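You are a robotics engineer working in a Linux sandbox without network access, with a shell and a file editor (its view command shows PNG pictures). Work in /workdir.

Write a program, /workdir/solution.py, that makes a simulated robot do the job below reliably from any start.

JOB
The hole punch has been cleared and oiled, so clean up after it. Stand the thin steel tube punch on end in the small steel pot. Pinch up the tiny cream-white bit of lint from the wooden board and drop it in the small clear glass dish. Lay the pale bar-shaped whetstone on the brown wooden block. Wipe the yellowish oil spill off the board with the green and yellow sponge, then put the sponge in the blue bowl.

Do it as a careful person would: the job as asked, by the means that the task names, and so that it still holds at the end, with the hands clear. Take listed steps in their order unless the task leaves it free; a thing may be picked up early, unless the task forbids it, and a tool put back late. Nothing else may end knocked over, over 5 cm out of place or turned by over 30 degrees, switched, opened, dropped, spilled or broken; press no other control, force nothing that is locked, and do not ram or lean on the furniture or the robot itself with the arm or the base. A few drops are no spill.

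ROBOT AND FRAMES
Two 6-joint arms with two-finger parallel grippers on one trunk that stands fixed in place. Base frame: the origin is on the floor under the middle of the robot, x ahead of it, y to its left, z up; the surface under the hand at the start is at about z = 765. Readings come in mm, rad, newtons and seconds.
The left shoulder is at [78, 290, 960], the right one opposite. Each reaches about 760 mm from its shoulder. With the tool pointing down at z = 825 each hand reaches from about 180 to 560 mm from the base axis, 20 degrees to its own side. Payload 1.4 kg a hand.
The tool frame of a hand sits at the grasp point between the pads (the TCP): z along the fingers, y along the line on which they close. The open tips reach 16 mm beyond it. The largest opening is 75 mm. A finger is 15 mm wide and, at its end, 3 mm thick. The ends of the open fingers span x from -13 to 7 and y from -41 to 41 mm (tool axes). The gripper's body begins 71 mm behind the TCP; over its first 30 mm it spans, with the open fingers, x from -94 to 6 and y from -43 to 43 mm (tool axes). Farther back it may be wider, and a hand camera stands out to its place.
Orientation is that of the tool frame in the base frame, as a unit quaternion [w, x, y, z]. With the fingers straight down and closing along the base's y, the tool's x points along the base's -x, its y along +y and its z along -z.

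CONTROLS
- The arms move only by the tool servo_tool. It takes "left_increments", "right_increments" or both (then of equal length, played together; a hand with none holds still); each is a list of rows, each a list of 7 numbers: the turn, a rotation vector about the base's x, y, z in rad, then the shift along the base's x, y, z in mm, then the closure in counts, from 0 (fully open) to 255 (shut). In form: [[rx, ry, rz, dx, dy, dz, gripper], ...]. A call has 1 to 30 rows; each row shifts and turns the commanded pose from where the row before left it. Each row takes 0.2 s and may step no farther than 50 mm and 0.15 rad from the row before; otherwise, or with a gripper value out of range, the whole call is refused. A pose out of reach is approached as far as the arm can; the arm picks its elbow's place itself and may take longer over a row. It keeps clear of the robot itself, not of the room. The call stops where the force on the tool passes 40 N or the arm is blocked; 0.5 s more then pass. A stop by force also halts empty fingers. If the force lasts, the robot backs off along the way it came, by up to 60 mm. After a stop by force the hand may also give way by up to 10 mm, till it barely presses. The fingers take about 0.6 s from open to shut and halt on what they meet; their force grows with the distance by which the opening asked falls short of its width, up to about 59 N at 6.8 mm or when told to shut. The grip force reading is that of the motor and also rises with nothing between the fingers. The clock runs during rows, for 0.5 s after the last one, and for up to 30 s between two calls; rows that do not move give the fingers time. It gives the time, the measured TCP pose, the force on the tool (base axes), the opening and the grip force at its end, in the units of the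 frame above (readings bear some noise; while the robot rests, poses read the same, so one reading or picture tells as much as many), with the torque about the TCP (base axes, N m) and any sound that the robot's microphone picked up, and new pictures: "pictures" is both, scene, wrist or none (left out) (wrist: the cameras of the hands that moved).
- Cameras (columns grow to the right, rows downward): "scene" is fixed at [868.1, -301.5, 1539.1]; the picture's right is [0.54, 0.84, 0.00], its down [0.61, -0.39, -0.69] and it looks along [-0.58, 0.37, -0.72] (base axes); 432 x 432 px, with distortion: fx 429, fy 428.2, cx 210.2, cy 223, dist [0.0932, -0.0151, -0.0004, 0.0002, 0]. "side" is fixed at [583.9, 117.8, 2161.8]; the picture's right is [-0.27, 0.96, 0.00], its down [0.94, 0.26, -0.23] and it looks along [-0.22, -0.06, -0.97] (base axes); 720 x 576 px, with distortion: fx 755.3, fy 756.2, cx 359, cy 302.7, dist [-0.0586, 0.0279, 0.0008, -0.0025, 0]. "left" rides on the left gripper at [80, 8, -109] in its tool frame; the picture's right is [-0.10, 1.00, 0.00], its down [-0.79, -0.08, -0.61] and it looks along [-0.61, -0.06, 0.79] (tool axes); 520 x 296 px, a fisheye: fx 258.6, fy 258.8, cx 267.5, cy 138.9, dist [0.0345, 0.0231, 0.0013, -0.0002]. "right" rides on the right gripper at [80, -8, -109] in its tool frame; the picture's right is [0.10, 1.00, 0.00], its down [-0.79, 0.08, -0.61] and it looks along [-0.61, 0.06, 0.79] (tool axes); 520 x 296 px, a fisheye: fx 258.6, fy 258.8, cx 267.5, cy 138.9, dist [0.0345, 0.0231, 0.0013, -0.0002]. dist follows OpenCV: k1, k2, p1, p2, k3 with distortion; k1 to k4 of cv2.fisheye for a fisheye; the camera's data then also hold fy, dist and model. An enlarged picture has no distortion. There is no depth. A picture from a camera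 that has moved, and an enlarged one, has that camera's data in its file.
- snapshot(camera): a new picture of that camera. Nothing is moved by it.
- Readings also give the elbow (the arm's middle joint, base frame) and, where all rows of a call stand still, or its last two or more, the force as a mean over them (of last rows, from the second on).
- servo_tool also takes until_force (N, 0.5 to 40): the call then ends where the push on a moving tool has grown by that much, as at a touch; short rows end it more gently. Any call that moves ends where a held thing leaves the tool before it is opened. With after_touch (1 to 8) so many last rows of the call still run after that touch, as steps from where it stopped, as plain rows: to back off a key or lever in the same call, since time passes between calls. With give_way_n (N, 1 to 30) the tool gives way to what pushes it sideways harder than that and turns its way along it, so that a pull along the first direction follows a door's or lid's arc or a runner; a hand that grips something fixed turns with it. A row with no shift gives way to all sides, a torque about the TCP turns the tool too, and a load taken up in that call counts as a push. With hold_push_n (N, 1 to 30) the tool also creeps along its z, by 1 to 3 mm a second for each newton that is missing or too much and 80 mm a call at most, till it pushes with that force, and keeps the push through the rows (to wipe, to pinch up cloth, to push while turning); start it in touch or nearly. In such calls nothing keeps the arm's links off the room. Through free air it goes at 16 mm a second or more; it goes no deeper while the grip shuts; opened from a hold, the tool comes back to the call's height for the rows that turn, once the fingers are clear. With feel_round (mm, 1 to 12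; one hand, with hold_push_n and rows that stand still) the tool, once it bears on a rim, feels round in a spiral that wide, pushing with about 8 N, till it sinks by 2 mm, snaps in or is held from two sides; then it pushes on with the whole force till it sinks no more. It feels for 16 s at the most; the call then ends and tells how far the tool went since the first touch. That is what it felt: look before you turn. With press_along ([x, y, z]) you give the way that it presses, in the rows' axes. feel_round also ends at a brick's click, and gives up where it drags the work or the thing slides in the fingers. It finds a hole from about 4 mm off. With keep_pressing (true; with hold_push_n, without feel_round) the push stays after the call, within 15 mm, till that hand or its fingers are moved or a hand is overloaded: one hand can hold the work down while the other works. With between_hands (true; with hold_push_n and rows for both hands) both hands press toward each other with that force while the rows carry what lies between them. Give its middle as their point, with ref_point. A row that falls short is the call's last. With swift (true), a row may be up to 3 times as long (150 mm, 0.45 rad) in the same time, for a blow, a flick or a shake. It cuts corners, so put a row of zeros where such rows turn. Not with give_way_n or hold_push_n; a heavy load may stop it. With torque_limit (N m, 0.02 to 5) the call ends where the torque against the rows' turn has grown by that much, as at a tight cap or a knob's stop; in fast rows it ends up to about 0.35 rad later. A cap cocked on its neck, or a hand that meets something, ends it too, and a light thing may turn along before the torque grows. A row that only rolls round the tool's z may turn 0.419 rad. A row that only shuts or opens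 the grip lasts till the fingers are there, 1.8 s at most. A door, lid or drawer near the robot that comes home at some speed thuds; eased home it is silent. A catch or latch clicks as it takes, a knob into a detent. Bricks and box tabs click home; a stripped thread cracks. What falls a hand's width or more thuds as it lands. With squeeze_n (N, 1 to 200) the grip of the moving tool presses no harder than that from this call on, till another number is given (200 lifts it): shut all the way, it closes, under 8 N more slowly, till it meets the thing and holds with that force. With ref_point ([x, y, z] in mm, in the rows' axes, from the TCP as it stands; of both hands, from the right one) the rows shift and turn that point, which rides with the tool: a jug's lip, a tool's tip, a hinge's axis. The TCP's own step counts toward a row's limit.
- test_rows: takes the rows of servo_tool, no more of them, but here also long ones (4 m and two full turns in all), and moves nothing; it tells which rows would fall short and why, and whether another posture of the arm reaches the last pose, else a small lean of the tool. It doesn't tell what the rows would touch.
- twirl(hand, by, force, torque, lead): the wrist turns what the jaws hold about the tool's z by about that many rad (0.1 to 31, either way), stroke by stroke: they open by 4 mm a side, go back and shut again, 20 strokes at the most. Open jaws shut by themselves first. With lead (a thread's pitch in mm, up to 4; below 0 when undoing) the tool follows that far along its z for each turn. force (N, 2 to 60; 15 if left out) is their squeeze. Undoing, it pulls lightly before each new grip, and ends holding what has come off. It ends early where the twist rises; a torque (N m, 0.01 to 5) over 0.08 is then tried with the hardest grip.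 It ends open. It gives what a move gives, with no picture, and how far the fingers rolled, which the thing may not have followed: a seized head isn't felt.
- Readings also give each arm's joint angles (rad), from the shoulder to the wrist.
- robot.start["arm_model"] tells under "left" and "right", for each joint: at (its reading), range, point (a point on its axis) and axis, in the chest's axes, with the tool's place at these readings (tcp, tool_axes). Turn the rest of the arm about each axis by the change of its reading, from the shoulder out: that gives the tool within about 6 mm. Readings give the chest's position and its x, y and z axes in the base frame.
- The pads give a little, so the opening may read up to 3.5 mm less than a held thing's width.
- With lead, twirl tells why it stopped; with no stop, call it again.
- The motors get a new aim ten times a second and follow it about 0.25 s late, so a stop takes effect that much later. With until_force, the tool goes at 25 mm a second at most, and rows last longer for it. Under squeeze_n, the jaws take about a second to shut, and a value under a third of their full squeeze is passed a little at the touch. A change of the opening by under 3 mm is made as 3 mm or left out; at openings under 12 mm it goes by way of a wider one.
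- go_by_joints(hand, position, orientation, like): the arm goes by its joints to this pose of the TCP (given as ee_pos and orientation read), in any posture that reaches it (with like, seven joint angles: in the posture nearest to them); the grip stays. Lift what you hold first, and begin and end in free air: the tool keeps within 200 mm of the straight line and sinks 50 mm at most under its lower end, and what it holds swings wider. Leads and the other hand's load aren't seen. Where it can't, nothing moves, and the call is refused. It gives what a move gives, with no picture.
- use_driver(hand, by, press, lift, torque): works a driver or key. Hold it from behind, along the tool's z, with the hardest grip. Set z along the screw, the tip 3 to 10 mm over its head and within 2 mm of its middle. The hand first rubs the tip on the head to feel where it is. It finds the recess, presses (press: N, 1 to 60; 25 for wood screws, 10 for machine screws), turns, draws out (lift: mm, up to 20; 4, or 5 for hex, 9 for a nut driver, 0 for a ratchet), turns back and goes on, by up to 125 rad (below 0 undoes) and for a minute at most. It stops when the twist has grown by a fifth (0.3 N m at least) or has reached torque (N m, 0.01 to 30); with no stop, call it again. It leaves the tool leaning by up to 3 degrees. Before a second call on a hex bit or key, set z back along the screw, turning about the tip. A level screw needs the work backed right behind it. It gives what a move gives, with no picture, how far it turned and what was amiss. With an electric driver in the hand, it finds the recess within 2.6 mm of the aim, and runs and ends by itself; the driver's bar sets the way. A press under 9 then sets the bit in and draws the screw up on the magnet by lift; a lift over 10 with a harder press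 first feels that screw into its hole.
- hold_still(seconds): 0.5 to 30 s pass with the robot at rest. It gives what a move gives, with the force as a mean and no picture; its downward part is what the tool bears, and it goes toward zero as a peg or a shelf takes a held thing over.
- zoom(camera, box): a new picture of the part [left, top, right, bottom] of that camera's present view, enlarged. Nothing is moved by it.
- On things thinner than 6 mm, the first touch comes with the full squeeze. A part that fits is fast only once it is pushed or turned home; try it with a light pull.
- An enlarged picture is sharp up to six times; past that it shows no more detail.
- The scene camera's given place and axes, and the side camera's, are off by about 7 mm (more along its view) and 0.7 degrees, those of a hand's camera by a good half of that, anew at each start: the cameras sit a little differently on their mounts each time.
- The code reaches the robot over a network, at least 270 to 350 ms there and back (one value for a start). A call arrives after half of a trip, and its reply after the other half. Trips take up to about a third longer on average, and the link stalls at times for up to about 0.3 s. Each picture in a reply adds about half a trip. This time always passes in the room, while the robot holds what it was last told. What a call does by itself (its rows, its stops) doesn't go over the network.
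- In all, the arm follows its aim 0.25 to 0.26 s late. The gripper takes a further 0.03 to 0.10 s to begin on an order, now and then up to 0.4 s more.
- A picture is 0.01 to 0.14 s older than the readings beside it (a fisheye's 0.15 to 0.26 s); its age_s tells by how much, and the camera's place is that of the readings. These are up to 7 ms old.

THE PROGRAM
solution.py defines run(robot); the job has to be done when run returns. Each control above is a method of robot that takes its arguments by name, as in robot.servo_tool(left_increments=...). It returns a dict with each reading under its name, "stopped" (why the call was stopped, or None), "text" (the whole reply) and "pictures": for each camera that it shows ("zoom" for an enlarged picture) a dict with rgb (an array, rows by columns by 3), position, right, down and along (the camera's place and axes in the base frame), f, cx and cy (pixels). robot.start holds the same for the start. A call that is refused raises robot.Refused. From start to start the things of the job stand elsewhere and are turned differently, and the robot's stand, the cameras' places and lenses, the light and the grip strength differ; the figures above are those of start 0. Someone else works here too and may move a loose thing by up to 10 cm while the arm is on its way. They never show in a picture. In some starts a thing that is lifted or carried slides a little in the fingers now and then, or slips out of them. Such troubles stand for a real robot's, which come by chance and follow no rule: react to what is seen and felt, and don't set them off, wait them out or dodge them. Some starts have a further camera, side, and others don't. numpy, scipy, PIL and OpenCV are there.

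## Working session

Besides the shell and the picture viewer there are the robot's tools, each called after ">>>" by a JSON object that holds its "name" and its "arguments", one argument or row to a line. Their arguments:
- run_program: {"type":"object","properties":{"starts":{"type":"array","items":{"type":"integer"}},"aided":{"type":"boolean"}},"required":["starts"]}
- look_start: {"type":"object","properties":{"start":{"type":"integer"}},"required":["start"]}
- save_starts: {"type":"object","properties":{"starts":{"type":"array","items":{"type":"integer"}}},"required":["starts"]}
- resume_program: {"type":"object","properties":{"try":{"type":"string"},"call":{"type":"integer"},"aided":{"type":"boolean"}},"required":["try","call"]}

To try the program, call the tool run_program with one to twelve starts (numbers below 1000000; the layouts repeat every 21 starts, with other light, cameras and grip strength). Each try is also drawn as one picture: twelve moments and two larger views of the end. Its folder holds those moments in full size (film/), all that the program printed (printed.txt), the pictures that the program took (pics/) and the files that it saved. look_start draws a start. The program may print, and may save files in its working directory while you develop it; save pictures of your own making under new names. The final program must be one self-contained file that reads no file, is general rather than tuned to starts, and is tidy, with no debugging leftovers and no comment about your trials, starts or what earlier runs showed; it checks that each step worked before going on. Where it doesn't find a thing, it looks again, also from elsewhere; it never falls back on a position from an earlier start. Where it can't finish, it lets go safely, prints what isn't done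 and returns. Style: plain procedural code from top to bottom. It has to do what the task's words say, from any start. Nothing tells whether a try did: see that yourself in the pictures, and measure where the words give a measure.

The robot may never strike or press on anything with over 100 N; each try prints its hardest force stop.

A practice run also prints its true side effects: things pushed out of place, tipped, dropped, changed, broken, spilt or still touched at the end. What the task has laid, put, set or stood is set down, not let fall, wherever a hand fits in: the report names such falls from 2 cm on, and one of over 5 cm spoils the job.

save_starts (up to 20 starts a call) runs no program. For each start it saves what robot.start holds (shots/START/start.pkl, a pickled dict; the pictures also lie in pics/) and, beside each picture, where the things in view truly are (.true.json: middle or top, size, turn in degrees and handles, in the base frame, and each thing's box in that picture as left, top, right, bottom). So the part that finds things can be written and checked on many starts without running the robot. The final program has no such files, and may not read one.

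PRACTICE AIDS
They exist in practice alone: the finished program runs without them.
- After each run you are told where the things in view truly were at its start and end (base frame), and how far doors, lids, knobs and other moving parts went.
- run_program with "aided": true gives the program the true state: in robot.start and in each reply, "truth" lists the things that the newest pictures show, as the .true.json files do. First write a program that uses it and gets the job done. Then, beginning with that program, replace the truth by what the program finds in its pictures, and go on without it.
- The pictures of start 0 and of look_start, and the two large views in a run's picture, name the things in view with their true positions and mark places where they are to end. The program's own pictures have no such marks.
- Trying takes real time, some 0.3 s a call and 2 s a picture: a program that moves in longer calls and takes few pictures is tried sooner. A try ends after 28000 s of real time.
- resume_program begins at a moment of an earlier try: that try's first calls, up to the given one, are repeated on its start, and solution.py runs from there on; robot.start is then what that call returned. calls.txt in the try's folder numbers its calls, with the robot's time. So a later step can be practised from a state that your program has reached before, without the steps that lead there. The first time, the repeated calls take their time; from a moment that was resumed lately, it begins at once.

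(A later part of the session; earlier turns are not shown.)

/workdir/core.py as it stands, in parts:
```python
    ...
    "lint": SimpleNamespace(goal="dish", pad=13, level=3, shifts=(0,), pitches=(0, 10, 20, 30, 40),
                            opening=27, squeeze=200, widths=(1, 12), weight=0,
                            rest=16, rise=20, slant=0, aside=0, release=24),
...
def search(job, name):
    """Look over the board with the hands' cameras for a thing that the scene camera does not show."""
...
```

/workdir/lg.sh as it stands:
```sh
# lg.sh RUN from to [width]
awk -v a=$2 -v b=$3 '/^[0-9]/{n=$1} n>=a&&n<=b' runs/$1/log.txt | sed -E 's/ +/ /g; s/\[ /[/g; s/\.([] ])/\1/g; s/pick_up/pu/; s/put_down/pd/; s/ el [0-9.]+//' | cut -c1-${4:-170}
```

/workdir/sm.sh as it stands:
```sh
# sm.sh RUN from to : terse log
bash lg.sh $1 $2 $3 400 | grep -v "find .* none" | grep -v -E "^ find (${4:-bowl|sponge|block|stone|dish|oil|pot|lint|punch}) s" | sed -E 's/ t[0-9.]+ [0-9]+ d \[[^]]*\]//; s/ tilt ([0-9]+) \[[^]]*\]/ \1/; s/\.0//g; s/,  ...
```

```bash
cd /workdir; grep -n "Setback\|stone\|STOP\|stopped" runs/030_start135/log.txt | grep -v "find" | head; n=$(grep -B1 -m1 "recover" runs/030_start135/log.txt | tail -1 | cut -d' ' -f1); bash sm.sh 030_start135 $((n-14)) $((n+2))
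```

```text
5:   TRUE 1 stone [599.0, 80.0, 788.0] yaw 0.0 tilt 0 [765.0, 810.0]
120:   is_where_mapped stone True
123:   is_where_mapped stone True
134:   is_in_place stone False cpu 52
146:   is_where_mapped stone True
149:   is_where_mapped stone True
155:   TRUE 99 stone [600.0, 83.0, 788.0] yaw 1.0 tilt 0 [765.0, 810.0]
156:100 pick_up/lift r t215.1 22 d [ 20.  13. 101.] p [577.  94. 831.] [-5. 54.  9.] el 0.97 F [ 1.  2. -4.] w 32.8 ['stopped in row 22 (right hand): the arm was blocked; the commanded pose is now the measured one']
157:   TRUE 100 stone [586.0, 78.0, 794.0] yaw 2.0 tilt 4 [765.0, 823.0] | to [613.  92. 830.] err [-13.  -5. -25.] 4.1
159:   TRUE 101 stone [593.0, 79.0, 839.0] yaw 1.0 tilt 1 [815.0, 864.0] | to [613.  92. 860.] err [ -6.  -3. -10.] 1.3
68 pu/travel r p [586 90 910] [-11 58 14] F [-9 -10 -1] w 75 | to [612 94 887] err [-2 -5 -6] 0.6
 register [-0.6 -7.1 -3.9] [0.4 0.4 0.5]
 is_where_mapped stone True
71 pu r p [592 109 875] [-12 59 15] F [6 5 0] w 75 | to [612 94 837] err [2 5 5] 0.8
 register [1.8 1.2 5.2] [0.1 -0.7 -0.6]
 is_where_mapped stone True
74 pu/lower r p [584 100 843] [-9 58 11] F [-3 -3 -1] w 50 | to [612 94 827] err [-4 -4 -12] 1.6
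75 pu/lower r p [592 106 854] [-12 59 15] F [2 4 -1] w 50 | to [612 94 815] err [4 3 11] 1.3
76 pu/lower r p [587 101 840] [-10 58 13] F [-10 -11 2] w 50 | to [612 94 811] err [-1 -3 1] 0.4
77 pu/lower r p [593 111 843] [-13 60 17] F [3 3 2] w 50 | to [612 94 797] err [5 8 17] 2.4
78 pu/lower r p [596 111 841] [-14 61 18] F [3 2 4] w 50 | to [612 94 797] err [8 8 15] 3.1
79 recover/let_go/grip r p [596 111 842] [-14 61 18] F [2 2 4] w 50 
80 recover/let_go r p [546 96 848] [-7 56 10] F [-6 -6 1] w 50 | to [583 100 856] err [-13 -14 -33] 5.8
 recover done
81 survey/park/travel/lift r p [544 98 877] [-7 56 10] F [3 3 -1] w 75 | to [570 87 853] err [-1 2 -1] 0.1
```

```bash
cd /workdir; n=$(grep -B1 -m1 " recover done" runs/030_start131/log.txt | head -1 | cut -d' ' -f1); bash sm.sh 030_start131 $((n-14)) $((n+22)); grep -c "stopped in" runs/030_*/log.txt
```

```text
36 pu/travel l p [259 -4 880] [-61 2 -2] F [-2 2 1] w 75.1 | to [269 13 871] err [2 -1 4] 0.8
 register [3.3 -1.4 -0.7] [0.5 0.2 0.1]
 find lint w [268.2 12 768 ] 0 s0.86
38 pu l p [256 -6 830] [-62 2 -3] F [-1 1 3] w 75.1 | to [268 12 821] err [3 -2 3] 0.2
 register [1.4 0.4 2.2] [-0.5 0.3 -0.3]
 find lint w [268.8 12.5 768 ] 0 s0.81
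40 pu/lower l p [251 -2 806] [-62 2 -3] F [0 1 2] w 27 | to [269 12 803] err [-1 1 -1] 0.7
41 pu/lower l p [251 -5 796] [-61 2 -3] F [1 -1 2] w 27 | to [269 12 791] err [-1 -1 0] 0.4
42 pu/touch_down l p [252 -4 782] [-61 2 -2] F [-0 1 5] w 27 | to [269 12 777] err [-0 -0 1] 0.2
43 pu/touch_down l p [252 -4 782] [-61 2 -2] F [-1 1 5] w 27 
44 pu/grip l p [253 -6 782] [-61 2 -2] F [1 -1 4] w 0 
 TRUE 44 lint [310 -105 769] yaw -76 162
45 recover/let_go/grip l p [261 -2 782] [-61 2 -1] F [2 1 5] w 23.7 
46 recover/let_go l p [251 -0 838] [-61 1 -1] F [3 -2 1] w 24.1 | to [276 15 842] err [-9 1 -9] 1.6
 recover done
47 survey/park/travel l p [229 272 909] [0 11 2] F [2 -1 1] w 74.7 ["left hand out of reach approached as far as the arm can: row 9 (row 9: the arm would meet the robot's body
 is_in_place lint False cpu 36
 choose_grasp right (45 0 0)
54 pu/travel r p [314 -112 872] [45 -3 -1] F [-3 -3 -0] w 75.1 | to [319 -94 871] err [-1 1 -2] 0.5
 register [2.1 -0.7 -1.9] [-0.3 0.2 0.1]
 is_where_mapped lint True
57 pu r p [315 -112 830] [46 -2 -1] F [-0 0 2] w 75.1 | to [319 -94 821] err [3 0 3] 0.2
 register [-1.4 0.7 0.6] [-0.1 -0.1 -0 ]
 is_where_mapped lint True
60 pu/lower r p [313 -112 807] [46 -2 -1] F [-1 -0 2] w 27.4 | to [319 -94 803] err [-1 1 -0] 0.4
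61 pu/lower r p [311 -114 795] [46 -3 -1] F [-3 -1 1] w 27.4 | to [319 -94 791] err [-3 -1 -1] 0.7
62 pu/touch_down r p [315 -111 784] [46 -2 -1] F [0 1 2] w 27.4 | to [319 -94 777] err [1 2 2] 0.9
63 pu/touch_down r p [315 -111 783] [46 -2 -1] F [-2 -1 4] w 27.4 
64 pu/grip r p [316 -112 783] [46 -2 -1] F [-1 -1 4] w 6.3 
 TRUE 64 lint [313 -107 769] yaw -76 160
65 pu/lift r p [315 -113 811] [46 -2 -1] F [2 0 2] w 6.3 
 TRUE 65 lint [312 -107 797] yaw -77 160 | to [322 -93 813] err [-2 -0 -7] 0.7
66 pd/travel/lift r p [316 -113 820] [46 -2 -1] F [3 2 -1] w 6.3 
 TRUE 66 lint [312 -107 806] yaw -77 159 | to [320 -93 816] err [1 -0 -1] 0.1
67 pd/travel r p [401 -42 831] [39 8 -1] F [-0 0 1] w 6.3 
 TRUE 67 lint [399 -35 819] yaw -83 166 | to [408 -24 823] err [-1 2 6] 0.7
 register [-1.7 -1.1 -0.3] [-0 0 -0]
 is_where_mapped dish True
runs/030_start102/log.txt:0
runs/030_start131/log.txt:0
runs/030_start135/log.txt:2
runs/030_start149/log.txt:1
runs/030_start88/log.txt:0
runs/030_start93/log.txt:0
```

```bash
cd /workdir; for r in 102 93 88 135 149 131; do echo == $r; grep -h "stopped in\|lay_down" runs/030_start$r/log.txt | sed -E 's/ +/ /g; s/\[ /[/g; s/\.([] ])/\1/g; s/; the commanded.*\]//' | cut -c1-190; done; grep -A3 -B8 "^.*recover done" runs/030_start149/log.txt | tail -22 | cut -c1-200
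```

```text
== 102
92 put_down/lay_down l t187.2 23 d [-2 -66 -87] p [622 -108 839] [-29 60 -5] el 0.88 F [-2 3 2] w 32.4 
== 93
86 put_down/lay_down r t183.7 22 d [-10 -85 -87] p [607 -106 848] [25 61 3] el 1.75 F [0 0 2] w 32.6 
== 88
110 put_down/lay_down l t201.3 23 d [9 -63 -87] p [663 -68 835] [-27 58 -5] el 0.65 F [-3 1 1] w 32.5 
== 135
100 pick_up/lift r t215.1 22 d [20 13 101] p [577 94 831] [-5 54 9] el 0.97 F [1 2 -4] w 32.8 ['stopped in row 22 (right hand): the arm was blocked
102 put_down/travel r t224.8 18 d [19 -122 10] p [580 -36 848] [29 55 0] el 1.64 F [-0 -0 -4] w 32.8 ['stopped in row 18 (right hand): the arm was blocked
105 put_down/lay_down r t231.6 23 d [6 -77 -42] p [606 -104 848] [28 62 2] el 1.76 F [1 -0 2] w 32.5 
== 149
144 pick_up/lift r t237.9 22 d [21 13 99] p [616 98 901] [-19 64 23] el 0.88 F [-1 -0 -1] w 0.0 ['stopped in row 11 (right hand): the held thing left the tool
187 put_down/lay_down r t313.4 22 d [-5 -83 -71] p [622 -138 825] [-15 57 4] el 1.56 F [-2 0 1] w 32.7 
== 131
98 put_down/lay_down l t199.0 22 d [9 -61 -80] p [564 -137 830] [-60 57 0] el 1.0 F [-3 2 1] w 32.6 
   find dish s none
   find punch s [730.2 272.8 768. ] -90 s0.52
   find punch s none
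   find lint s [356.5   4.  768. ] 0 s0.58
   find lint s none
   recover done
   is_in_place punch False cpu 96
   find bowl s [542. 218. 821.] 0 s0.84
   find bowl s none
--
141 pick_up/lower r t231.1 5 d [ -1.   1. -20.] p [597.  85. 823.] [-3. 57.  5.] el 0.88 F [0. 1. 1.] w 50.1  | to [598.  80. 811.] err [1. 1. 2.] 0.3
142 pick_up/lower r t233.1 5 d [ -1.  -1. -16.] p [596.  84. 807.] [-3. 57.  5.] el 0.9 F [-3. -4.  2.] w 50.1  | to [598.  80. 797.] err [-1.  1.  2.] 0.2
143 pick_up/grip r t234.8 3 d [0. 0. 0.] p [596.  86. 808.] [-3. 57.  5.] el 0.9 F [-1. -2.  1.] w 32.7 
   TRUE 143 stone [598.0, 77.0, 788.0] yaw 0.0 tilt 0 [765.0, 810.0]
144 pick_up/lift r t237.9 22 d [21. 13. 99.] p [616.  98. 901.] [-19.  64.  23.] el 0.88 F [-1. -0. -1.] w 0.0 ['stopped in row 11 (right hand): the held thing left the tool; the commanded pose is now
   TRUE 144 stone [595.0, 75.0, 788.0] yaw 1.0 tilt 0 [765.0, 810.0] | to [598.  83. 834.] err [22. 13. 56.] 11.1
145 recover/let_go/grip r t239.7 3 d [0. 0. 0.] p [616.  98. 901.] [-19.  64.  22.] el 0.88 F [-0. -1. -0.] w 49.8 
146 recover/let_go r t242.2 8 d [-41.  -3.  39.] p [577.  94. 939.] [-19.  64.  22.] el 1.11 F [-1. -1.  1.] w 49.8  | to [579.  92. 930.] err [ 2. -1. -1.] 0.2
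   recover done
147 survey/park/travel r t247.3 21 d [-369. -614.   24.] p [ 206. -518.  965.] [-57.  17.   1.] el 2.01 F [ 1.  3. -1.] w 74.7  | to [ 209. -513.  960.] err [-2.  3.  3.] 0.5
   is_in_place stone False cpu 123
   find bowl s [542. 218. 821.] 0 s0.84
```

```bash
cd /workdir; cat mkprobe.py; sed -n 40,48p runs/030_start131/calls.txt | cut -c1-200; grep -n "squeeze" core_v1.py core_v2.py core015.py | grep -i "lint\|=[0-9]" | head -12
cat > solution.py <<'E'
import numpy as np
def lint(r):
    return [(t['centre'],t.get('yaw'),t.get('tilt')) for t in r.get('truth') or [] if 'lint' in t['name']]
def run(robot):
    r=robot.servo_tool(left_increments=[[0,0,0,0,0,0,255]]*3,squeeze_n=4,pictures='wrist')
    print(r['t'],r['left_width'],r['left_grasp_force'],r['left_ee_pos'],lint(r),r['stopped'])
    r=robot.servo_tool(left_increments=[[0,0,0,0,0,0,255]]*3,pictures='wrist')
    print(r['t'],r['left_width'],r['left_grasp_force'],r['left_ee_pos'],lint(r),r['stopped'])
    r=robot.servo_tool(left_increments=[[0,0,0,0,0,10,255]]*4,pictures='both')
    print(r['t'],r['left_width'],r['left_grasp_force'],r['left_ee_pos'],lint(r),r['stopped'])
E
```

```text
import sys
from cmdtrace import *
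run,call,body=sys.argv[1],int(sys.argv[2]),open(sys.argv[3]).read()
R=rec(run); S=R[0][3]
C={h:[np.array(S[h+'_ee_pos']),Q(S[h+'_orientation'])] for h in ('left','right')}
for r in R:
    if r[2]=='servo_tool' and r[0]<=call:
        h='left' if 'left_increments' in r[5] else 'right'
        for row in np.array(r[5][h+'_increments']): C[h]=[C[h][0]+row[3:6],turned(row[:3])@C[h][1]]
nxt=[r for r in R if r[2]=='servo_tool' and r[0]>call][0]
src=open('core.py').read()+f'''
np.set_printoptions(suppress=True,linewidth=200,precision=3)
_S={ {k:S[k] for k in ("arm_model","chest position")}!r}
H={h!r}; C=[np.array({C[h][0].tolist()}),np.array({C[h][1].tolist()})]
NEXT=np.array({nxt[5][h+"_increments"]})[:,:6]
Z=[0]*6; LAST=[]
def run(robot):
    arm=make_arm(_S,H); arm.limits[2,0]=0.24
    T=[0]
    def go(rows,lab,**k):
        for row in np.array(rows,float): C[:]=[C[0]+row[3:6],turned(row[:3])@C[1]]
        d=robot.servo_tool(**{{H+'_increments':[[float(v) for v in x]+[255] for x in rows]}},**k)
        p=np.array(d[H+'_ee_pos']); O=Rotation.from_quat(np.roll(d[H+'_orientation'],-1)).as_matrix(); q=np.array(d[H+'_joint angles'])[JOINTS]
        fp,fo,_,_=forward(arm,q[None]); qc,_=inverse(arm,(C[0]-p+fp[0])[None],(C[1]@O.T@fo[0])[None])
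        print(lab,len(rows),round(d['t']-T[0],1),'p',p.round(),'lead',(C[0]-p).round(),round(np.linalg.norm(C[0]-p),1),round(np.degrees(np.linalg.norm(turn_between(O,C[1]))),1),(qc[0]-q)[1:4],np.round(d[H+'_contact_force']),(d['stopped'] or '')[:60]); T[0]=d['t']
        LAST[:]=[d]; return d["stopped"]
'''+''.join('    '+l+'\n' for l in body.split('\n'))
open('solution.py','w').write(src)
40 96.0 s servo_tool
41 97.2 s servo_tool
42 98.8 s servo_tool
43 99.8 s servo_tool
44 101.5 s servo_tool
45 103.1 s servo_tool
46 105.6 s servo_tool
47 108.3 s servo_tool
48 108.6 s zoom
core_v1.py:40:                             press=12, squeeze=200, widths=(2, 10), weight=0, rest=27, rise=66, release=18),
core_v1.py:42:                            press=12, squeeze=200, widths=(1, 12), weight=0, rest=16, rise=55, release=24),
core_v1.py:44:                             press=0, squeeze=200, widths=(25, 48), weight=6.5, rest=22, rise=28, release=56),
core_v1.py:46:                              press=0, squeeze=12, widths=(15, 66), weight=0, rest=24, rise=52, release=75),
core_v2.py:40:                             squeeze=200, widths=(2, 10), weight=0, rest=21, rise=72, release=18),
core_v2.py:42:                            squeeze=200, widths=(1, 12), weight=0, rest=16, rise=55, release=24),
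core_v2.py:44:                             squeeze=200, widths=(25, 48), weight=6.5, rest=22, rise=28, release=56),
core_v2.py:46:                              squeeze=12, widths=(15, 66), weight=0, rest=24, rise=52, release=75),
core015.py:40:                             squeeze=200, widths=(2, 10), weight=0, rest=21, rise=72, release=18),
core015.py:42:                            squeeze=200, widths=(1, 12), weight=0, rest=16, rise=20, release=24),
core015.py:44:                             squeeze=200, widths=(25, 48), weight=6.5, rest=22, rise=28, release=50),
core015.py:46:                              squeeze=12, widths=(15, 66), weight=0, rest=24, rise=52, release=75),
```

>>> {"name": "resume_program", "arguments": {
  "try": "030_start131",
  "call": 43,
  "aided": true
}}

```text
start 131: the program ran to its end; ended at 107 s after 3 calls; force stops 0; side effects: lint is still touched; sponge was laid on the spill, not wiped over it; picture: runs/031_start131/film.png
truly, at the start (base frame, mm): fine hole punch middle [268.0, -290.0, 768.0], turned 64.0 degrees; tool pot middle [431.0, -184.0, 790.0], turned -89.0 degrees; glass dish middle [400.0, -37.0, 774.0], turned -90.0 degrees; whetstone middle [499.0, 80.0, 788.0], turned 0.0 degrees; burnishing block middle [570.0, -139.0, 776.0], turned -77.0 degrees; sponge middle [314.0, 246.0, 781.0]; water bowl middle [490.0, 227.0, 793.0], turned 142.0 degrees; looped strap middle [509.0, -333.0, 773.0], its own corners [[160.0, -255.0, 763.0], [385.0, -631.0, 791.0], [666.0, -378.0, 765.0], [667.0, -213.0, 766.0]], 96% lying open; cobbler's hammer middle [401.0, -448.0, 778.0], turned 46.0 degrees; oily skewer middle [620.0, -100.0, 766.0], turned -90.0 degrees
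truly, at the end (base frame, mm): fine hole punch middle [447.0, -177.0, 808.0], turned 19.0 degrees; tool pot middle [431.0, -184.0, 790.0], turned -89.0 degrees; bit of lint middle [256.0, 5.0, 791.0], turned -97.0 degrees; glass dish middle [400.0, -37.0, 774.0], turned -90.0 degrees; whetstone middle [499.0, 80.0, 788.0], turned 0.0 degrees; burnishing block middle [570.0, -139.0, 776.0], turned -77.0 degrees; sponge middle [314.0, 246.0, 781.0]; water bowl middle [490.0, 227.0, 793.0], turned 142.0 degrees; stitched belt middle [315.0, -520.0, 775.0], its own corners [[294.0, -34.0, 766.0], [250.0, -1016.0, 770.0], [366.0, -793.0, 779.0], [329.0, -366.0, 766.0]], 100% lying open; belt blank middle [388.0, -615.0, 734.0], its own corners [[811.0, -614.0, 771.0], [173.0, -616.0, 758.0], [176.0, -535.0, 464.0], [812.0, -632.0, 772.0]], 100% lying open; belt blank middle [394.0, -607.0, 728.0], its own corners [[747.0, -580.0, 768.0], [147.0, -585.0, 436.0], [166.0, -633.0, 751.0], [836.0, -604.0, 770.0]], 100% lying open; belt blank middle [406.0, -609.0, 737.0], its own corners [[819.0, -587.0, 766.0], [195.0, -559.0, 505.0], [195.0, -577.0, 502.0], [579.0, -624.0, 767.0]], 100% lying open; belt blank middle [374.0, -657.0, 721.0], its own corners [[800.0, -634.0, 773.0], [140.0, -617.0, 418.0], [145.0, -668.0, 715.0], [370.0, -681.0, 779.0]], 100% lying open; belt blank middle [409.0, -572.0, 726.0], its own corners [[527.0, -539.0, 781.0], [361.0, -604.0, 797.0], [189.0, -529.0, 424.0], [861.0, -578.0, 764.0]], 100% lying open; belt blank middle [399.0, -634.0, 731.0], its own corners [[825.0, -622.0, 770.0], [176.0, -528.0, 482.0], [169.0, -627.0, 671.0], [708.0, -656.0, 767.0]], 100% lying open; belt blank middle [400.0, -612.0, 722.0], its own corners [[841.0,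 -607.0, 768.0], [184.0, -499.0, 433.0], [184.0, -516.0, 427.0], [842.0, -624.0, 762.0]], 100% lying open
102.6 6.7 26.5 [251.3, -5.2, 781.6] [([259.0, -1.0, 767.0], -97.0, 2)] None
104.2 6.7 26.5 [251.3, -5.2, 781.6] [([259.0, -1.0, 767.0], -97.0, 2)] None
106.1 6.7 26.7 [248.4, 1.4, 806.4] [([256.0, 5.0, 791.0], -97.0, 4)] None
```

```bash
cd /workdir; grep -l "lint is not between" runs/*/printed.txt; for f in $(grep -l "lint is not between" runs/*/printed.txt); do d=$(dirname $f); echo $d; grep -A1 "pick_up/grip.* w 0\.[0-9]" $d/log.txt | sed -E 's/ +/ /g' | cut -c1-150; done; echo; echo widths at lint grips; python - <<'E'
import glob,re
W=[]
for f in sorted(glob.glob('runs/0*/log.txt')):
    L=open(f).read().split('\n'); want=False
    for l in L:
        if 'find lint w' in l and 'none' not in l or 'is_where_mapped lint' in l: want=True
        if 'pick_up/grip' in l and want:
            W.append((l.split()[2],float(re.search(r' w ([0-9.]+)',l).group(1)))); want=False
print(len(W),' '.join(f'{a}{b}' for a,b in W))
E
sed -i 's/squeeze_n=4/squeeze_n=200/' solution.py
```

```text
runs/007_start4/printed.txt
runs/008_start4/printed.txt
runs/009_start30/printed.txt
runs/014_start51/printed.txt
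runs/018_start84/printed.txt
runs/018_start90/printed.txt
runs/021_start102/printed.txt
runs/021_start107/printed.txt
runs/030_start131/printed.txt
runs/007_start4
56 pick_up/grip l t93.3 3 d [0. 0. 0.] p [354. 76. 824.] [-159. -1. 5.] el 2.02 F [ 0. -1. -1.] w 0.0 
57 recover/let_go/grip l t94.9 3 d [0. 0. 0.] p [354. 76. 824.] [-159. -1. 5.] el 2.02 F [ 1. -2. -0.] w 22.0 
runs/008_start4
52 pick_up/grip l t87.6 3 d [0. 0. 0.] p [356. 38. 786.] [-43. 4. -1.] el 1.56 F [-0. 0. 1.] w 0.0 
53 recover/let_go/grip l t89.2 3 d [0. 0. 0.] p [355. 38. 786.] [-43. 4. -0.] el 1.56 F [0. 0. 2.] w 22.0 
runs/009_start30
79 pick_up/grip r t132.7 3 d [0. 0. 0.] p [ 622. -452. 796.] [-17. 37. 2.] el 1.22 F [ 2. -1. 5.] w 0.0 
80 recover/let_go/grip r t134.4 3 d [0. 0. 0.] p [ 621. -457. 796.] [-17. 37. 2.] el 1.23 F [ 3. -2. 6.] w 21.9 
--
119 pick_up/grip r t206.1 3 d [0. 0. 0.] p [ 619. -453. 796.] [-17. 37. 3.] el 1.24 F [-3. 1. 5.] w 0.0 
120 recover/let_go/grip r t207.9 3 d [0. 0. 0.] p [ 620. -450. 796.] [-17. 37. 4.] el 1.24 F [ 4. -1. 4.] w 22.1 
--
159 pick_up/grip r t278.3 3 d [0. 0. 0.] p [ 618. -450. 796.] [-17. 37. 3.] el 1.25 F [-2. 0. 4.] w 0.0 
160 recover/let_go/grip r t280.0 3 d [0. 0. 0.] p [ 620. -450. 796.] [-17. 37. 3.] el 1.26 F [-0. 0. 4.] w 22.1 
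runs/014_start51
46 pick_up/grip r t108.8 3 d [0. 0. 0.] p [349. 24. 783.] [43. 7. 3.] el 1.39 F [-0. -1. 5.] w 0.0 
 TRUE 46 lint [369.0, -6.0, 767.0] yaw -72.0 tilt 6 [764.0, 769.0]
runs/018_start84
83 pick_up/pick_up/grip r t178.7 3 d [0. 0. 0.] p [464. -72. 805.] [47. 12. 1.] el 1.28 F [1. 0. 2.] w 0.0 ['stopped in row 1 (right hand): the force 
 TRUE 83 block [469.0, -103.0, 776.0] yaw 20.0 tilt 0 [765.0, 787.0]
--
108 pick_up/pick_up/grip r t225.8 3 d [0. 0. 0.] p [469. -67. 801.] [48. 13. 1.] el 1.26 F [-6. -2. 24.] w 0.0 
 TRUE 108 block [472.0, -102.0, 776.0] yaw 20.0 tilt 0 [765.0, 787.0]
--
134 pick_up/pick_up/grip r t270.0 3 d [0. 0. 0.] p [474. -68. 801.] [47. 13. 1.] el 1.23 F [-6. -3. 24.] w 0.0 
 TRUE 134 block [479.0, -104.0, 776.0] yaw 20.0 tilt 0 [765.0, 787.0]
--
156 pick_up/pick_up/grip l t310.4 3 d [0. 0. 0.] p [342. 51. 781.] [-40. 2. -0.] el 1.64 F [-0. 1. 6.] w 0.0 
157 recover/let_go/grip l t312.1 3 d [0. 0. 0.] p [347. 55. 781.] [-41. 3. 1.] el 1.64 F [1. 0. 7.] w 23.8 
--
175 pick_up/pick_up/grip r t346.4 3 d [0. 0. 0.] p [348. 69. 784.] [108. 3. 1.] el 1.07 F [-3. -4. 4.] w 0.0 
176 recover/let_go/grip r t348.0 3 d [0. 0. 0.] p [349. 70. 784.] [108. 3. 1.] el 1.06 F [-4. -4. 3.] w 23.8 
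runs/018_start90
85 pick_up/pick_up/grip r t335.1 3 d [0. 0. 0.] p [ 400. -409. 784.] [ 45. -27. -8.] el 1.59 F [-0. -2. 13.] w 0.0 
86 recover/let_go/grip r t336.8 3 d [0. 0. 0.] p [ 394. -405. 785.] [ 46. -28. -6.] el 1.59 F [-2. -0. 13.] w 17.9 
--
406 pick_up/pick_up/grip r t1810.2 3 d [0. 0. 0.] p [370. 109. 788.] [-45. 0. 5.] el 1.06 F [-0. -2. 4.] w 0.0 
 TRUE 406 lint [409.0, 61.0, 773.0] yaw -81.0 tilt 6 [770.0, 775.0]
--
429 pick_up/pick_up/grip r t1863.4 3 d [0. 0. 0.] p [ 255. -222. 781.] [15. 3. -1.] el 2.46 F [-1. -0. 8.] w 0.0 
430 recover/let_go/grip r t1865.0 3 d [0. 0. 0.] p [ 254. -214. 781.] [15. 3. 2.] el 2.46 F [-1. 1. 9.] w 23.6 
--
456 pick_up/pick_up/grip l t1913.6 3 d [0. 0. 0.] p [401. 26. 782.] [-103. -0. 3.] el 1.39 F [ 0. -2. 1.] w 0.0 ['stopped in row 2 (left hand): the fo
 TRUE 456 lint [406.0, 49.0, 767.0] yaw -36.0 tilt 156 [763.0, 771.0]
runs/021_start102
54 pick_up/grip l t106.4 3 d [0. 0. 0.] p [357. 38. 784.] [-43. 4. -1.] el 1.55 F [1. 0. 5.] w 0.0 
 TRUE 54 lint [399.0, 103.0, 767.0] yaw -90.0 tilt 156 [763.0, 771.0]
--
98 pick_up/grip r t179.8 3 d [0. 0. 0.] p [360. 48. 782.] [15. -1. 2.] el 1.0 F [-1. -1. 4.] w 0.0 
99 recover/let_go/grip r t182.0 3 d [0. 0. 0.] p [360. 48. 783.] [15. -1. 2.] el 1.0 F [0. 0. 1.] w 24.0 
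--
121 pick_up/grip l t217.6 3 d [0. 0. 0.] p [359. 24. 784.] [-43. 5. -1.] el 1.51 F [ 1. -1. 6.] w 0.0 
122 recover/let_go/grip l t219.3 3 d [0. 0. 0.] p [356. 21. 784.] [-43. 5. -1.] el 1.51 F [ 0. -1. 6.] w 24.0 
--
144 pick_up/grip r t254.1 3 d [0. 0. 0.] p [360. 47. 781.] [90. 1. 1.] el 1.04 F [-3. -3. 5.] w 0.0 
145 recover/let_go/grip r t256.2 3 d [0. 0. 0.] p [363. 48. 782.] [90. 1. -0.] el 1.04 F [ 3. 6. -0.] w 24.0 
--
167 pick_up/grip l t291.5 3 d [0. 0. 0.] p [359. 25. 784.] [-43. 5. -1.] el 1.52 F [ 1. -2. 7.] w 0.0 
168 recover/let_go/grip l t293.1 3 d [0. 0. 0.] p [362. 28. 785.] [-43. 5. 0.] el 1.52 F [1. 1. 5.] w 24.0 
--
190 pick_up/grip r t328.8 3 d [0. 0. 0.] p [359. 47. 781.] [90. 1. 1.] el 1.04 F [-3. -4. 5.] w 0.0 
191 recover/let_go/grip r t330.9 3 d [0. 0. 0.] p [359. 46. 782.] [90. 1. 1.] el 1.04 F [-2. -5. 0.] w 24.0 
--
213 pick_up/grip l t367.1 3 d [0. 0. 0.] p [359. 26. 784.] [-43. 5. -1.] el 1.52 F [-2. 3. 5.] w 0.0 
214 recover/let_go/grip l t368.8 3 d [0. 0. 0.] p [362. 28. 784.] [-43. 5. -0.] el 1.51 F [-2. 3. 6.] w 24.0 
runs/021_start107
96 pick_up/grip r t184.4 3 d [0. 0. 0.] p [354. 3. 782.] [44. 2. 1.] el 1.33 F [2. 0. 3.] w 0.0 
97 recover/let_go/grip r t186.5 3 d [0. 0. 0.] p [353. 3. 783.] [44. 2. 1.] el 1.33 F [-2. -2. 1.] w 24.1 
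--
117 pick_up/grip l t220.1 3 d [0. 0. 0.] p [358. -1. 784.] [-44. -3. -1.] el 1.15 F [-2. 2. 3.] w 0.0 
118 recover/let_go/grip l t221.8 3 d [0. 0. 0.] p [355. -5. 784.] [-44. -3. -2.] el 1.15 F [-0. -1. 2.] w 23.8 
--
138 pick_up/grip r t256.1 3 d [0. 0. 0.] p [354. 4. 782.] [44. 3. 1.] el 1.33 F [2. 3. 4.] w 0.0 
139 recover/let_go/grip r t258.2 3 d [0. 0. 0.] p [354. 3. 783.] [44. 2. 0.] el 1.33 F [-3. -2. 0.] w 24.1 
--
159 pick_up/grip l t294.4 3 d [0. 0. 0.] p [360. -1. 783.] [-44. -2. -1.] el 1.15 F [ 1. -0. 5.] w 0.0 
160 recover/let_go/grip l t296.1 3 d [0. 0. 0.] p [365. 4. 784.] [-44. -2. 1.] el 1.15 F [1. 1. 4.] w 23.8 
--
180 pick_up/grip r t331.6 3 d [0. 0. 0.] p [353. 1. 782.] [44. 2. 1.] el 1.33 F [-3. -4. 5.] w 0.0 
181 recover/let_go/grip r t333.8 3 d [0. 0. 0.] p [353. 1. 783.] [44. 2. 1.] el 1.33 F [-0. 1. -1.] w 24.1 
--
201 pick_up/grip l t367.8 3 d [0. 0. 0.] p [360. -2. 783.] [-44. -2. -0.] el 1.16 F [-4. 2. 4.] w 0.0 
202 recover/let_go/grip l t369.5 3 d [0. 0. 0.] p [363. 1. 784.] [-44. -2. 1.] el 1.16 F [-2. 3. 4.] w 24.1 
runs/030_start131
44 pick_up/grip l t101.5 3 d [0. 0. 0.] p [253. -6. 782.] [-61. 2. -2.] el 1.71 F [ 1. -1. 4.] w 0.0 
 TRUE 44 lint [310.0, -105.0, 769.0] yaw -76.0 tilt 162 [766.0, 773.0]

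widths at lint grips
66 l0.0 r6.7 l0.0 l6.5 r6.5 r6.2 r0.0 r0.0 r0.0 r6.3 r6.2 l6.5 l6.3 l6.2 r0.0 r6.2 r6.6 l6.4 l6.3 r6.2 l2.4 l6.2 l7.0 l6.6 l6.5 l6.5 l6.7 l6.5 l6.5 l6.6 l6.2 l2.2 l6.6 l6.2 l6.2 l6.5 r0.0 l6.6 l6.1 r0.0 l6.5 l6.4 l6.5 l2.3 l6.2 l6.2 l0.0 r0.0 l6.3 r0.0 l6.3 l6.5 l6.3 l6.3 l6.3 r6.5 l6.2 l6.2 l6.3 l6.3 l0.0 r6.3 r6.5 r6.6 l6.8 l6.3
```

>>> {"name": "resume_program", "arguments": {
  "try": "030_start131",
  "call": 43,
  "aided": true
}}

```text
start 131: the program ran to its end; ended at 105 s after 3 calls; force stops 0; side effects: sponge was laid on the spill, not wiped over it; picture: runs/032_start131/film.png
truly, at the start (base frame, mm): fine hole punch middle [268.0, -290.0, 768.0], turned 64.0 degrees; tool pot middle [431.0, -184.0, 790.0], turned -89.0 degrees; glass dish middle [400.0, -37.0, 774.0], turned -90.0 degrees; whetstone middle [499.0, 80.0, 788.0], turned 0.0 degrees; burnishing block middle [570.0, -139.0, 776.0], turned -77.0 degrees; sponge middle [314.0, 246.0, 781.0]; water bowl middle [490.0, 227.0, 793.0], turned 142.0 degrees; looped strap middle [509.0, -333.0, 773.0], its own corners [[160.0, -255.0, 763.0], [385.0, -631.0, 791.0], [666.0, -378.0, 765.0], [667.0, -213.0, 766.0]], 96% lying open; cobbler's hammer middle [401.0, -448.0, 778.0], turned 46.0 degrees; oily skewer middle [620.0, -100.0, 766.0], turned -90.0 degrees
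truly, at the end (base frame, mm): fine hole punch middle [447.0, -177.0, 808.0], turned 19.0 degrees; tool pot middle [431.0, -184.0, 790.0], turned -89.0 degrees; glass dish middle [400.0, -37.0, 774.0], turned -90.0 degrees; whetstone middle [499.0, 80.0, 788.0], turned 0.0 degrees; burnishing block middle [570.0, -139.0, 776.0], turned -77.0 degrees; sponge middle [314.0, 246.0, 781.0]; water bowl middle [490.0, 227.0, 793.0], turned 142.0 degrees; stitched belt middle [315.0, -520.0, 775.0], its own corners [[294.0, -34.0, 766.0], [250.0, -1016.0, 770.0], [366.0, -793.0, 779.0], [329.0, -366.0, 766.0]], 100% lying open; belt blank middle [388.0, -615.0, 734.0], its own corners [[811.0, -614.0, 771.0], [173.0, -616.0, 758.0], [176.0, -535.0, 464.0], [812.0, -632.0, 772.0]], 100% lying open; belt blank middle [394.0, -607.0, 728.0], its own corners [[747.0, -580.0, 768.0], [147.0, -585.0, 436.0], [166.0, -633.0, 751.0], [836.0, -604.0, 770.0]], 100% lying open; belt blank middle [406.0, -609.0, 737.0], its own corners [[819.0, -587.0, 766.0], [195.0, -559.0, 505.0], [195.0, -577.0, 502.0], [579.0, -624.0, 767.0]], 100% lying open; belt blank middle [374.0, -657.0, 721.0], its own corners [[800.0, -634.0, 773.0], [140.0, -617.0, 418.0], [145.0, -668.0, 715.0], [370.0, -681.0, 779.0]], 100% lying open; belt blank middle [409.0, -572.0, 726.0], its own corners [[527.0, -539.0, 781.0], [361.0, -604.0, 797.0], [189.0, -529.0, 424.0], [861.0, -578.0, 764.0]], 100% lying open; belt blank middle [399.0, -634.0, 731.0], its own corners [[825.0, -622.0, 770.0], [176.0, -528.0, 482.0], [169.0, -627.0, 671.0], [708.0, -656.0, 767.0]], 100% lying open; belt blank middle [400.0, -612.0, 722.0], its own corners [[841.0, -607.0, 768.0], [184.0, -499.0, 433.0], [184.0, -516.0, 427.0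], [842.0, -624.0, 762.0]], 100% lying open; belt blank middle [395.0, -641.0, 724.0], its own corners [[848.0, -655.0, 771.0], [160.0, -566.0, 409.0], [153.0, -582.0, 406.0], [487.0, -668.0, 779.0]], 100% lying open
101.4 0.0 43.7 [253.1, -5.9, 781.6] [] None
103.1 0.0 43.7 [253.1, -5.9, 781.6] [] None
104.9 0.0 44.0 [249.3, 1.9, 806.2] [] None
```

```bash
cd /workdir; cat > solution.py <<'E'
import numpy as np
def lint(r):
    return [(t['centre'],t.get('yaw'),t.get('tilt')) for t in r.get('truth') or [] if 'lint' in t['name']]
def run(robot):
    h='left' if robot.start['left_width']<40 else 'right'
    for rows,k in (([[0,0,0,0,0,0,255]]*3,dict(squeeze_n=4)),([[0,0,0,0,0,10,255]]*4,{})):
        r=robot.servo_tool(**{h+'_increments':rows},pictures='both',**k)
        print(r['t'],r[h+'_width'],r[h+'_grasp_force'],r[h+'_ee_pos'],r[h+'_contact_force'],lint(r),r['stopped'])
E
```

```text
(no output)
```

>>> {"name": "resume_program", "arguments": {
  "try": "021_start102",
  "call": 53,
  "aided": true
}}

```text
start 102: the program ran to its end; ended at 111 s after 2 calls; force stops 0; side effects: lint is still touched; sponge was laid on the spill, not wiped over it; picture: runs/033_start102/film.png
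truly, at the start (base frame, mm): fine hole punch middle [368.0, -240.0, 768.0], turned 64.0 degrees; tool pot middle [511.0, -217.0, 790.0], turned -17.0 degrees; glass dish middle [500.0, 13.0, 774.0], turned -90.0 degrees; whetstone middle [599.0, 130.0, 788.0], turned 0.0 degrees; burnishing block middle [636.0, -95.0, 776.0], turned -9.0 degrees; sponge middle [326.0, 261.0, 781.0]; water bowl middle [570.0, 236.0, 793.0], turned -178.0 degrees
truly, at the end (base frame, mm): fine hole punch middle [527.0, -216.0, 807.0], turned 0.0 degrees; tool pot middle [511.0, -217.0, 790.0], turned -17.0 degrees; bit of lint middle [356.0, 55.0, 789.0], turned -44.0 degrees; glass dish middle [500.0, 13.0, 774.0], turned -90.0 degrees; whetstone middle [599.0, 130.0, 788.0], turned 0.0 degrees; burnishing block middle [636.0, -95.0, 776.0], turned -9.0 degrees; sponge middle [326.0, 261.0, 781.0]; water bowl middle [570.0, 236.0, 793.0], turned -178.0 degrees; stitched belt middle [415.0, -470.0, 775.0], its own corners [[394.0, 16.0, 766.0], [350.0, -966.0, 770.0], [466.0, -743.0, 779.0], [429.0, -316.0, 766.0]], 100% lying open; belt blank middle [488.0, -565.0, 734.0], its own corners [[911.0, -564.0, 771.0], [273.0, -566.0, 758.0], [276.0, -485.0, 464.0], [912.0, -582.0, 772.0]], 100% lying open; belt blank middle [451.0, -648.0, 716.0], its own corners [[719.0, -498.0, 785.0], [224.0, -608.0, 366.0], [632.0, -718.0, 777.0], [700.0, -708.0, 778.0]], 99% lying open; belt blank middle [474.0, -607.0, 721.0], its own corners [[900.0, -584.0, 773.0], [240.0, -567.0, 418.0], [245.0, -618.0, 715.0], [470.0, -631.0, 779.0]], 100% lying open; belt blank middle [494.0, -557.0, 728.0], its own corners [[847.0, -530.0, 768.0], [247.0, -535.0, 436.0], [266.0, -583.0, 751.0], [936.0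, -554.0, 770.0]], 100% lying open; oily skewer middle [720.0, -50.0, 766.0], turned -90.0 degrees; belt blank middle [498.0, -621.0, 730.0], its own corners [[915.0, -594.0, 772.0], [232.0, -584.0, 436.0], [230.0, -634.0, 670.0], [400.0, -658.0, 782.0]], 100% lying open; belt blank middle [495.0, -591.0, 724.0], its own corners [[948.0, -605.0, 771.0], [260.0, -516.0, 409.0], [253.0, -532.0, 406.0], [587.0, -618.0, 779.0]], 100% lying open
108.1 3.0 6.9 [356.3, 37.1, 783.9] [-1.0, 1.4, 4.4] [([363.0, 53.0, 769.0], -44.0, 87)] None
110.2 3.0 6.5 [349.7, 41.0, 805.0] [1.2, -0.9, -1.9] [([356.0, 55.0, 789.0], -44.0, 87)] None
```

>>> {"name": "resume_program", "arguments": {
  "try": "014_start51",
  "call": 45,
  "aided": true
}}

```text
start 51: the program ran to its end; ended at 113 s after 2 calls; force stops 0; side effects: lint is still touched; sponge was laid on the spill, not wiped over it; picture: runs/034_start51/film.png
truly, at the start (base frame, mm): fine hole punch middle [368.0, -290.0, 768.0], turned 64.0 degrees; tool pot middle [611.0, -233.0, 793.0], turned -69.0 degrees; glass dish middle [500.0, -37.0, 774.0], turned -90.0 degrees; whetstone middle [599.0, 80.0, 788.0], turned 0.0 degrees; burnishing block middle [613.0, -115.0, 776.0], turned -144.0 degrees; sponge middle [352.0, 279.0, 781.0]; water bowl middle [598.0, 275.0, 793.0], turned -159.0 degrees; cobbler's hammer middle [501.0, -448.0, 778.0], turned 46.0 degrees; looped strap middle [604.0, -332.0, 774.0], its own corners [[254.0, -258.0, 761.0], [485.0, -631.0, 791.0], [766.0, -377.0, 765.0], [755.0, -215.0, 766.0]], 96% lying open; steel rule middle [584.0, 398.0, 762.0], turned 14.0 degrees
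truly, at the end (base frame, mm): fine hole punch middle [632.0, -234.0, 809.0], turned 9.0 degrees; tool pot middle [611.0, -233.0, 793.0], turned -69.0 degrees; bit of lint middle [355.0, -4.0, 786.0], turned -89.0 degrees; glass dish middle [500.0, -37.0, 774.0], turned -90.0 degrees; whetstone middle [599.0, 80.0, 788.0], turned 0.0 degrees; burnishing block middle [613.0, -115.0, 776.0], turned -144.0 degrees; sponge middle [352.0, 279.0, 781.0]; water bowl middle [598.0, 275.0, 793.0], turned -159.0 degrees; brown paper middle [420.0, 751.0, 769.0], its own corners [[348.0, 810.0, 774.0], [388.0, 676.0, 780.0], [478.0, 687.0, 785.0], [463.0, 835.0, 774.0]], 100% lying open; oily skewer middle [720.0, -100.0, 766.0], turned -90.0 degrees; short skewer middle [750.0, 0.0, 766.0], turned -90.0 degrees; looped strap middle [604.0, -332.0, 774.0], its own corners [[254.0, -258.0, 761.0], [485.0, -631.0, 791.0], [766.0, -377.0, 765.0], [755.0, -215.0, 766.0]], 95% lying open; leather scrap middle [740.0, 160.0, 766.0], turned -90.0 degrees; steel rule middle [584.0, 398.0, 762.0], turned 14.0 degrees; cobbler's hammer middle [501.0, -448.0, 778.0], turned 46.0 degrees; lighter middle [720.0, 250.0, 770.0], turned -90.0 degrees
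110.3 7.3 6.3 [349.1, 21.5, 783.1] [1.2, 0.9, 5.2] [([360.0, 1.0, 767.0], -89.0, 8)] None
112.3 7.3 6.6 [343.8, 15.5, 802.3] [-0.5, -1.6, -1.5] [([354.0, -4.0, 785.0], -89.0, 10)] None
```

```bash
cd /workdir; python - <<'E'
s=open('core.py').read()
s=s.replace("opening=27, squeeze=200, widths=(1, 12)","opening=27, squeeze=4, widths=(1, 12)")
open('core.py','w').write(s)
E
awk 'length>120{print FILENAME": "FNR": "length": "$0}' core.py
```

```text
core.py: 270: 122:         body = np.min([outside(name, yaw, x - t * foot[0], y - t * foot[1]) + t * taper for t in np.linspace(0, 1, 9)], 0)
core.py: 361: 122:         change = least_squares(lambda c: np.r_[(project(camera(c), pairs[:, 1]) - pixels).ravel(), c[:3] / 6, c[3:] * 40],
core.py: 377: 132:     for across, along in ((np.arange(-11, 11.1, 0.5), np.arange(-10, 11, 2)), (np.arange(-0.6, 0.7, 0.2), np.arange(-2, 2.1, 0.5))):
core.py: 395: 126:                            pivots=np.array(model["point"])[JOINTS] + chest, axes=axes / np.linalg.norm(axes, axis=1)[:, None],
core.py: 396: 133:                            tcp=np.array(model["tcp"]) + chest, tool=Rotation.from_matrix(np.array(model["tool_axes"]).T).as_matrix(),
core.py: 425: 123:         step = np.linalg.solve(jacobians.transpose(0, 2, 1) @ jacobians + 25 * np.eye(6), (pull * free)[..., None])[..., 0]
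core.py: 594: 121:             pictures.append(job.robot.zoom(camera="scene", box=[left, top, left + side, top + side])["pictures"]["zoom"])
core.py: 721: 134:             thing = find_again(job, job.old_things[name], cams, 700) if name in job.old_things else find(job, name, cams, least=least)
core.py: 801: 124:                            anchor=anchor * [1, 0, 1], pitch=np.degrees(np.arctan2(axes[:, 2] @ unit(heading), -axes[2, 2])),
core.py: 833: 123:         costs = strain(job, arm, [grasp_pose(thing, *g) for g in grasps], 40, tool_points(arm, how.opening, None), (name,))
core.py: 835: 121:             cost += (0.025 if name == "stone" else 0.08) * abs(pitch - how.pitches[0]) + 0.1 * abs(shift - how.shifts[0])
core.py: 959: 124:             cost = strain(job, arm, poses, 30, points, ("sponge",)).max() + 0.1 * (off_board(job, spots) + 50).clip(0).max()
```

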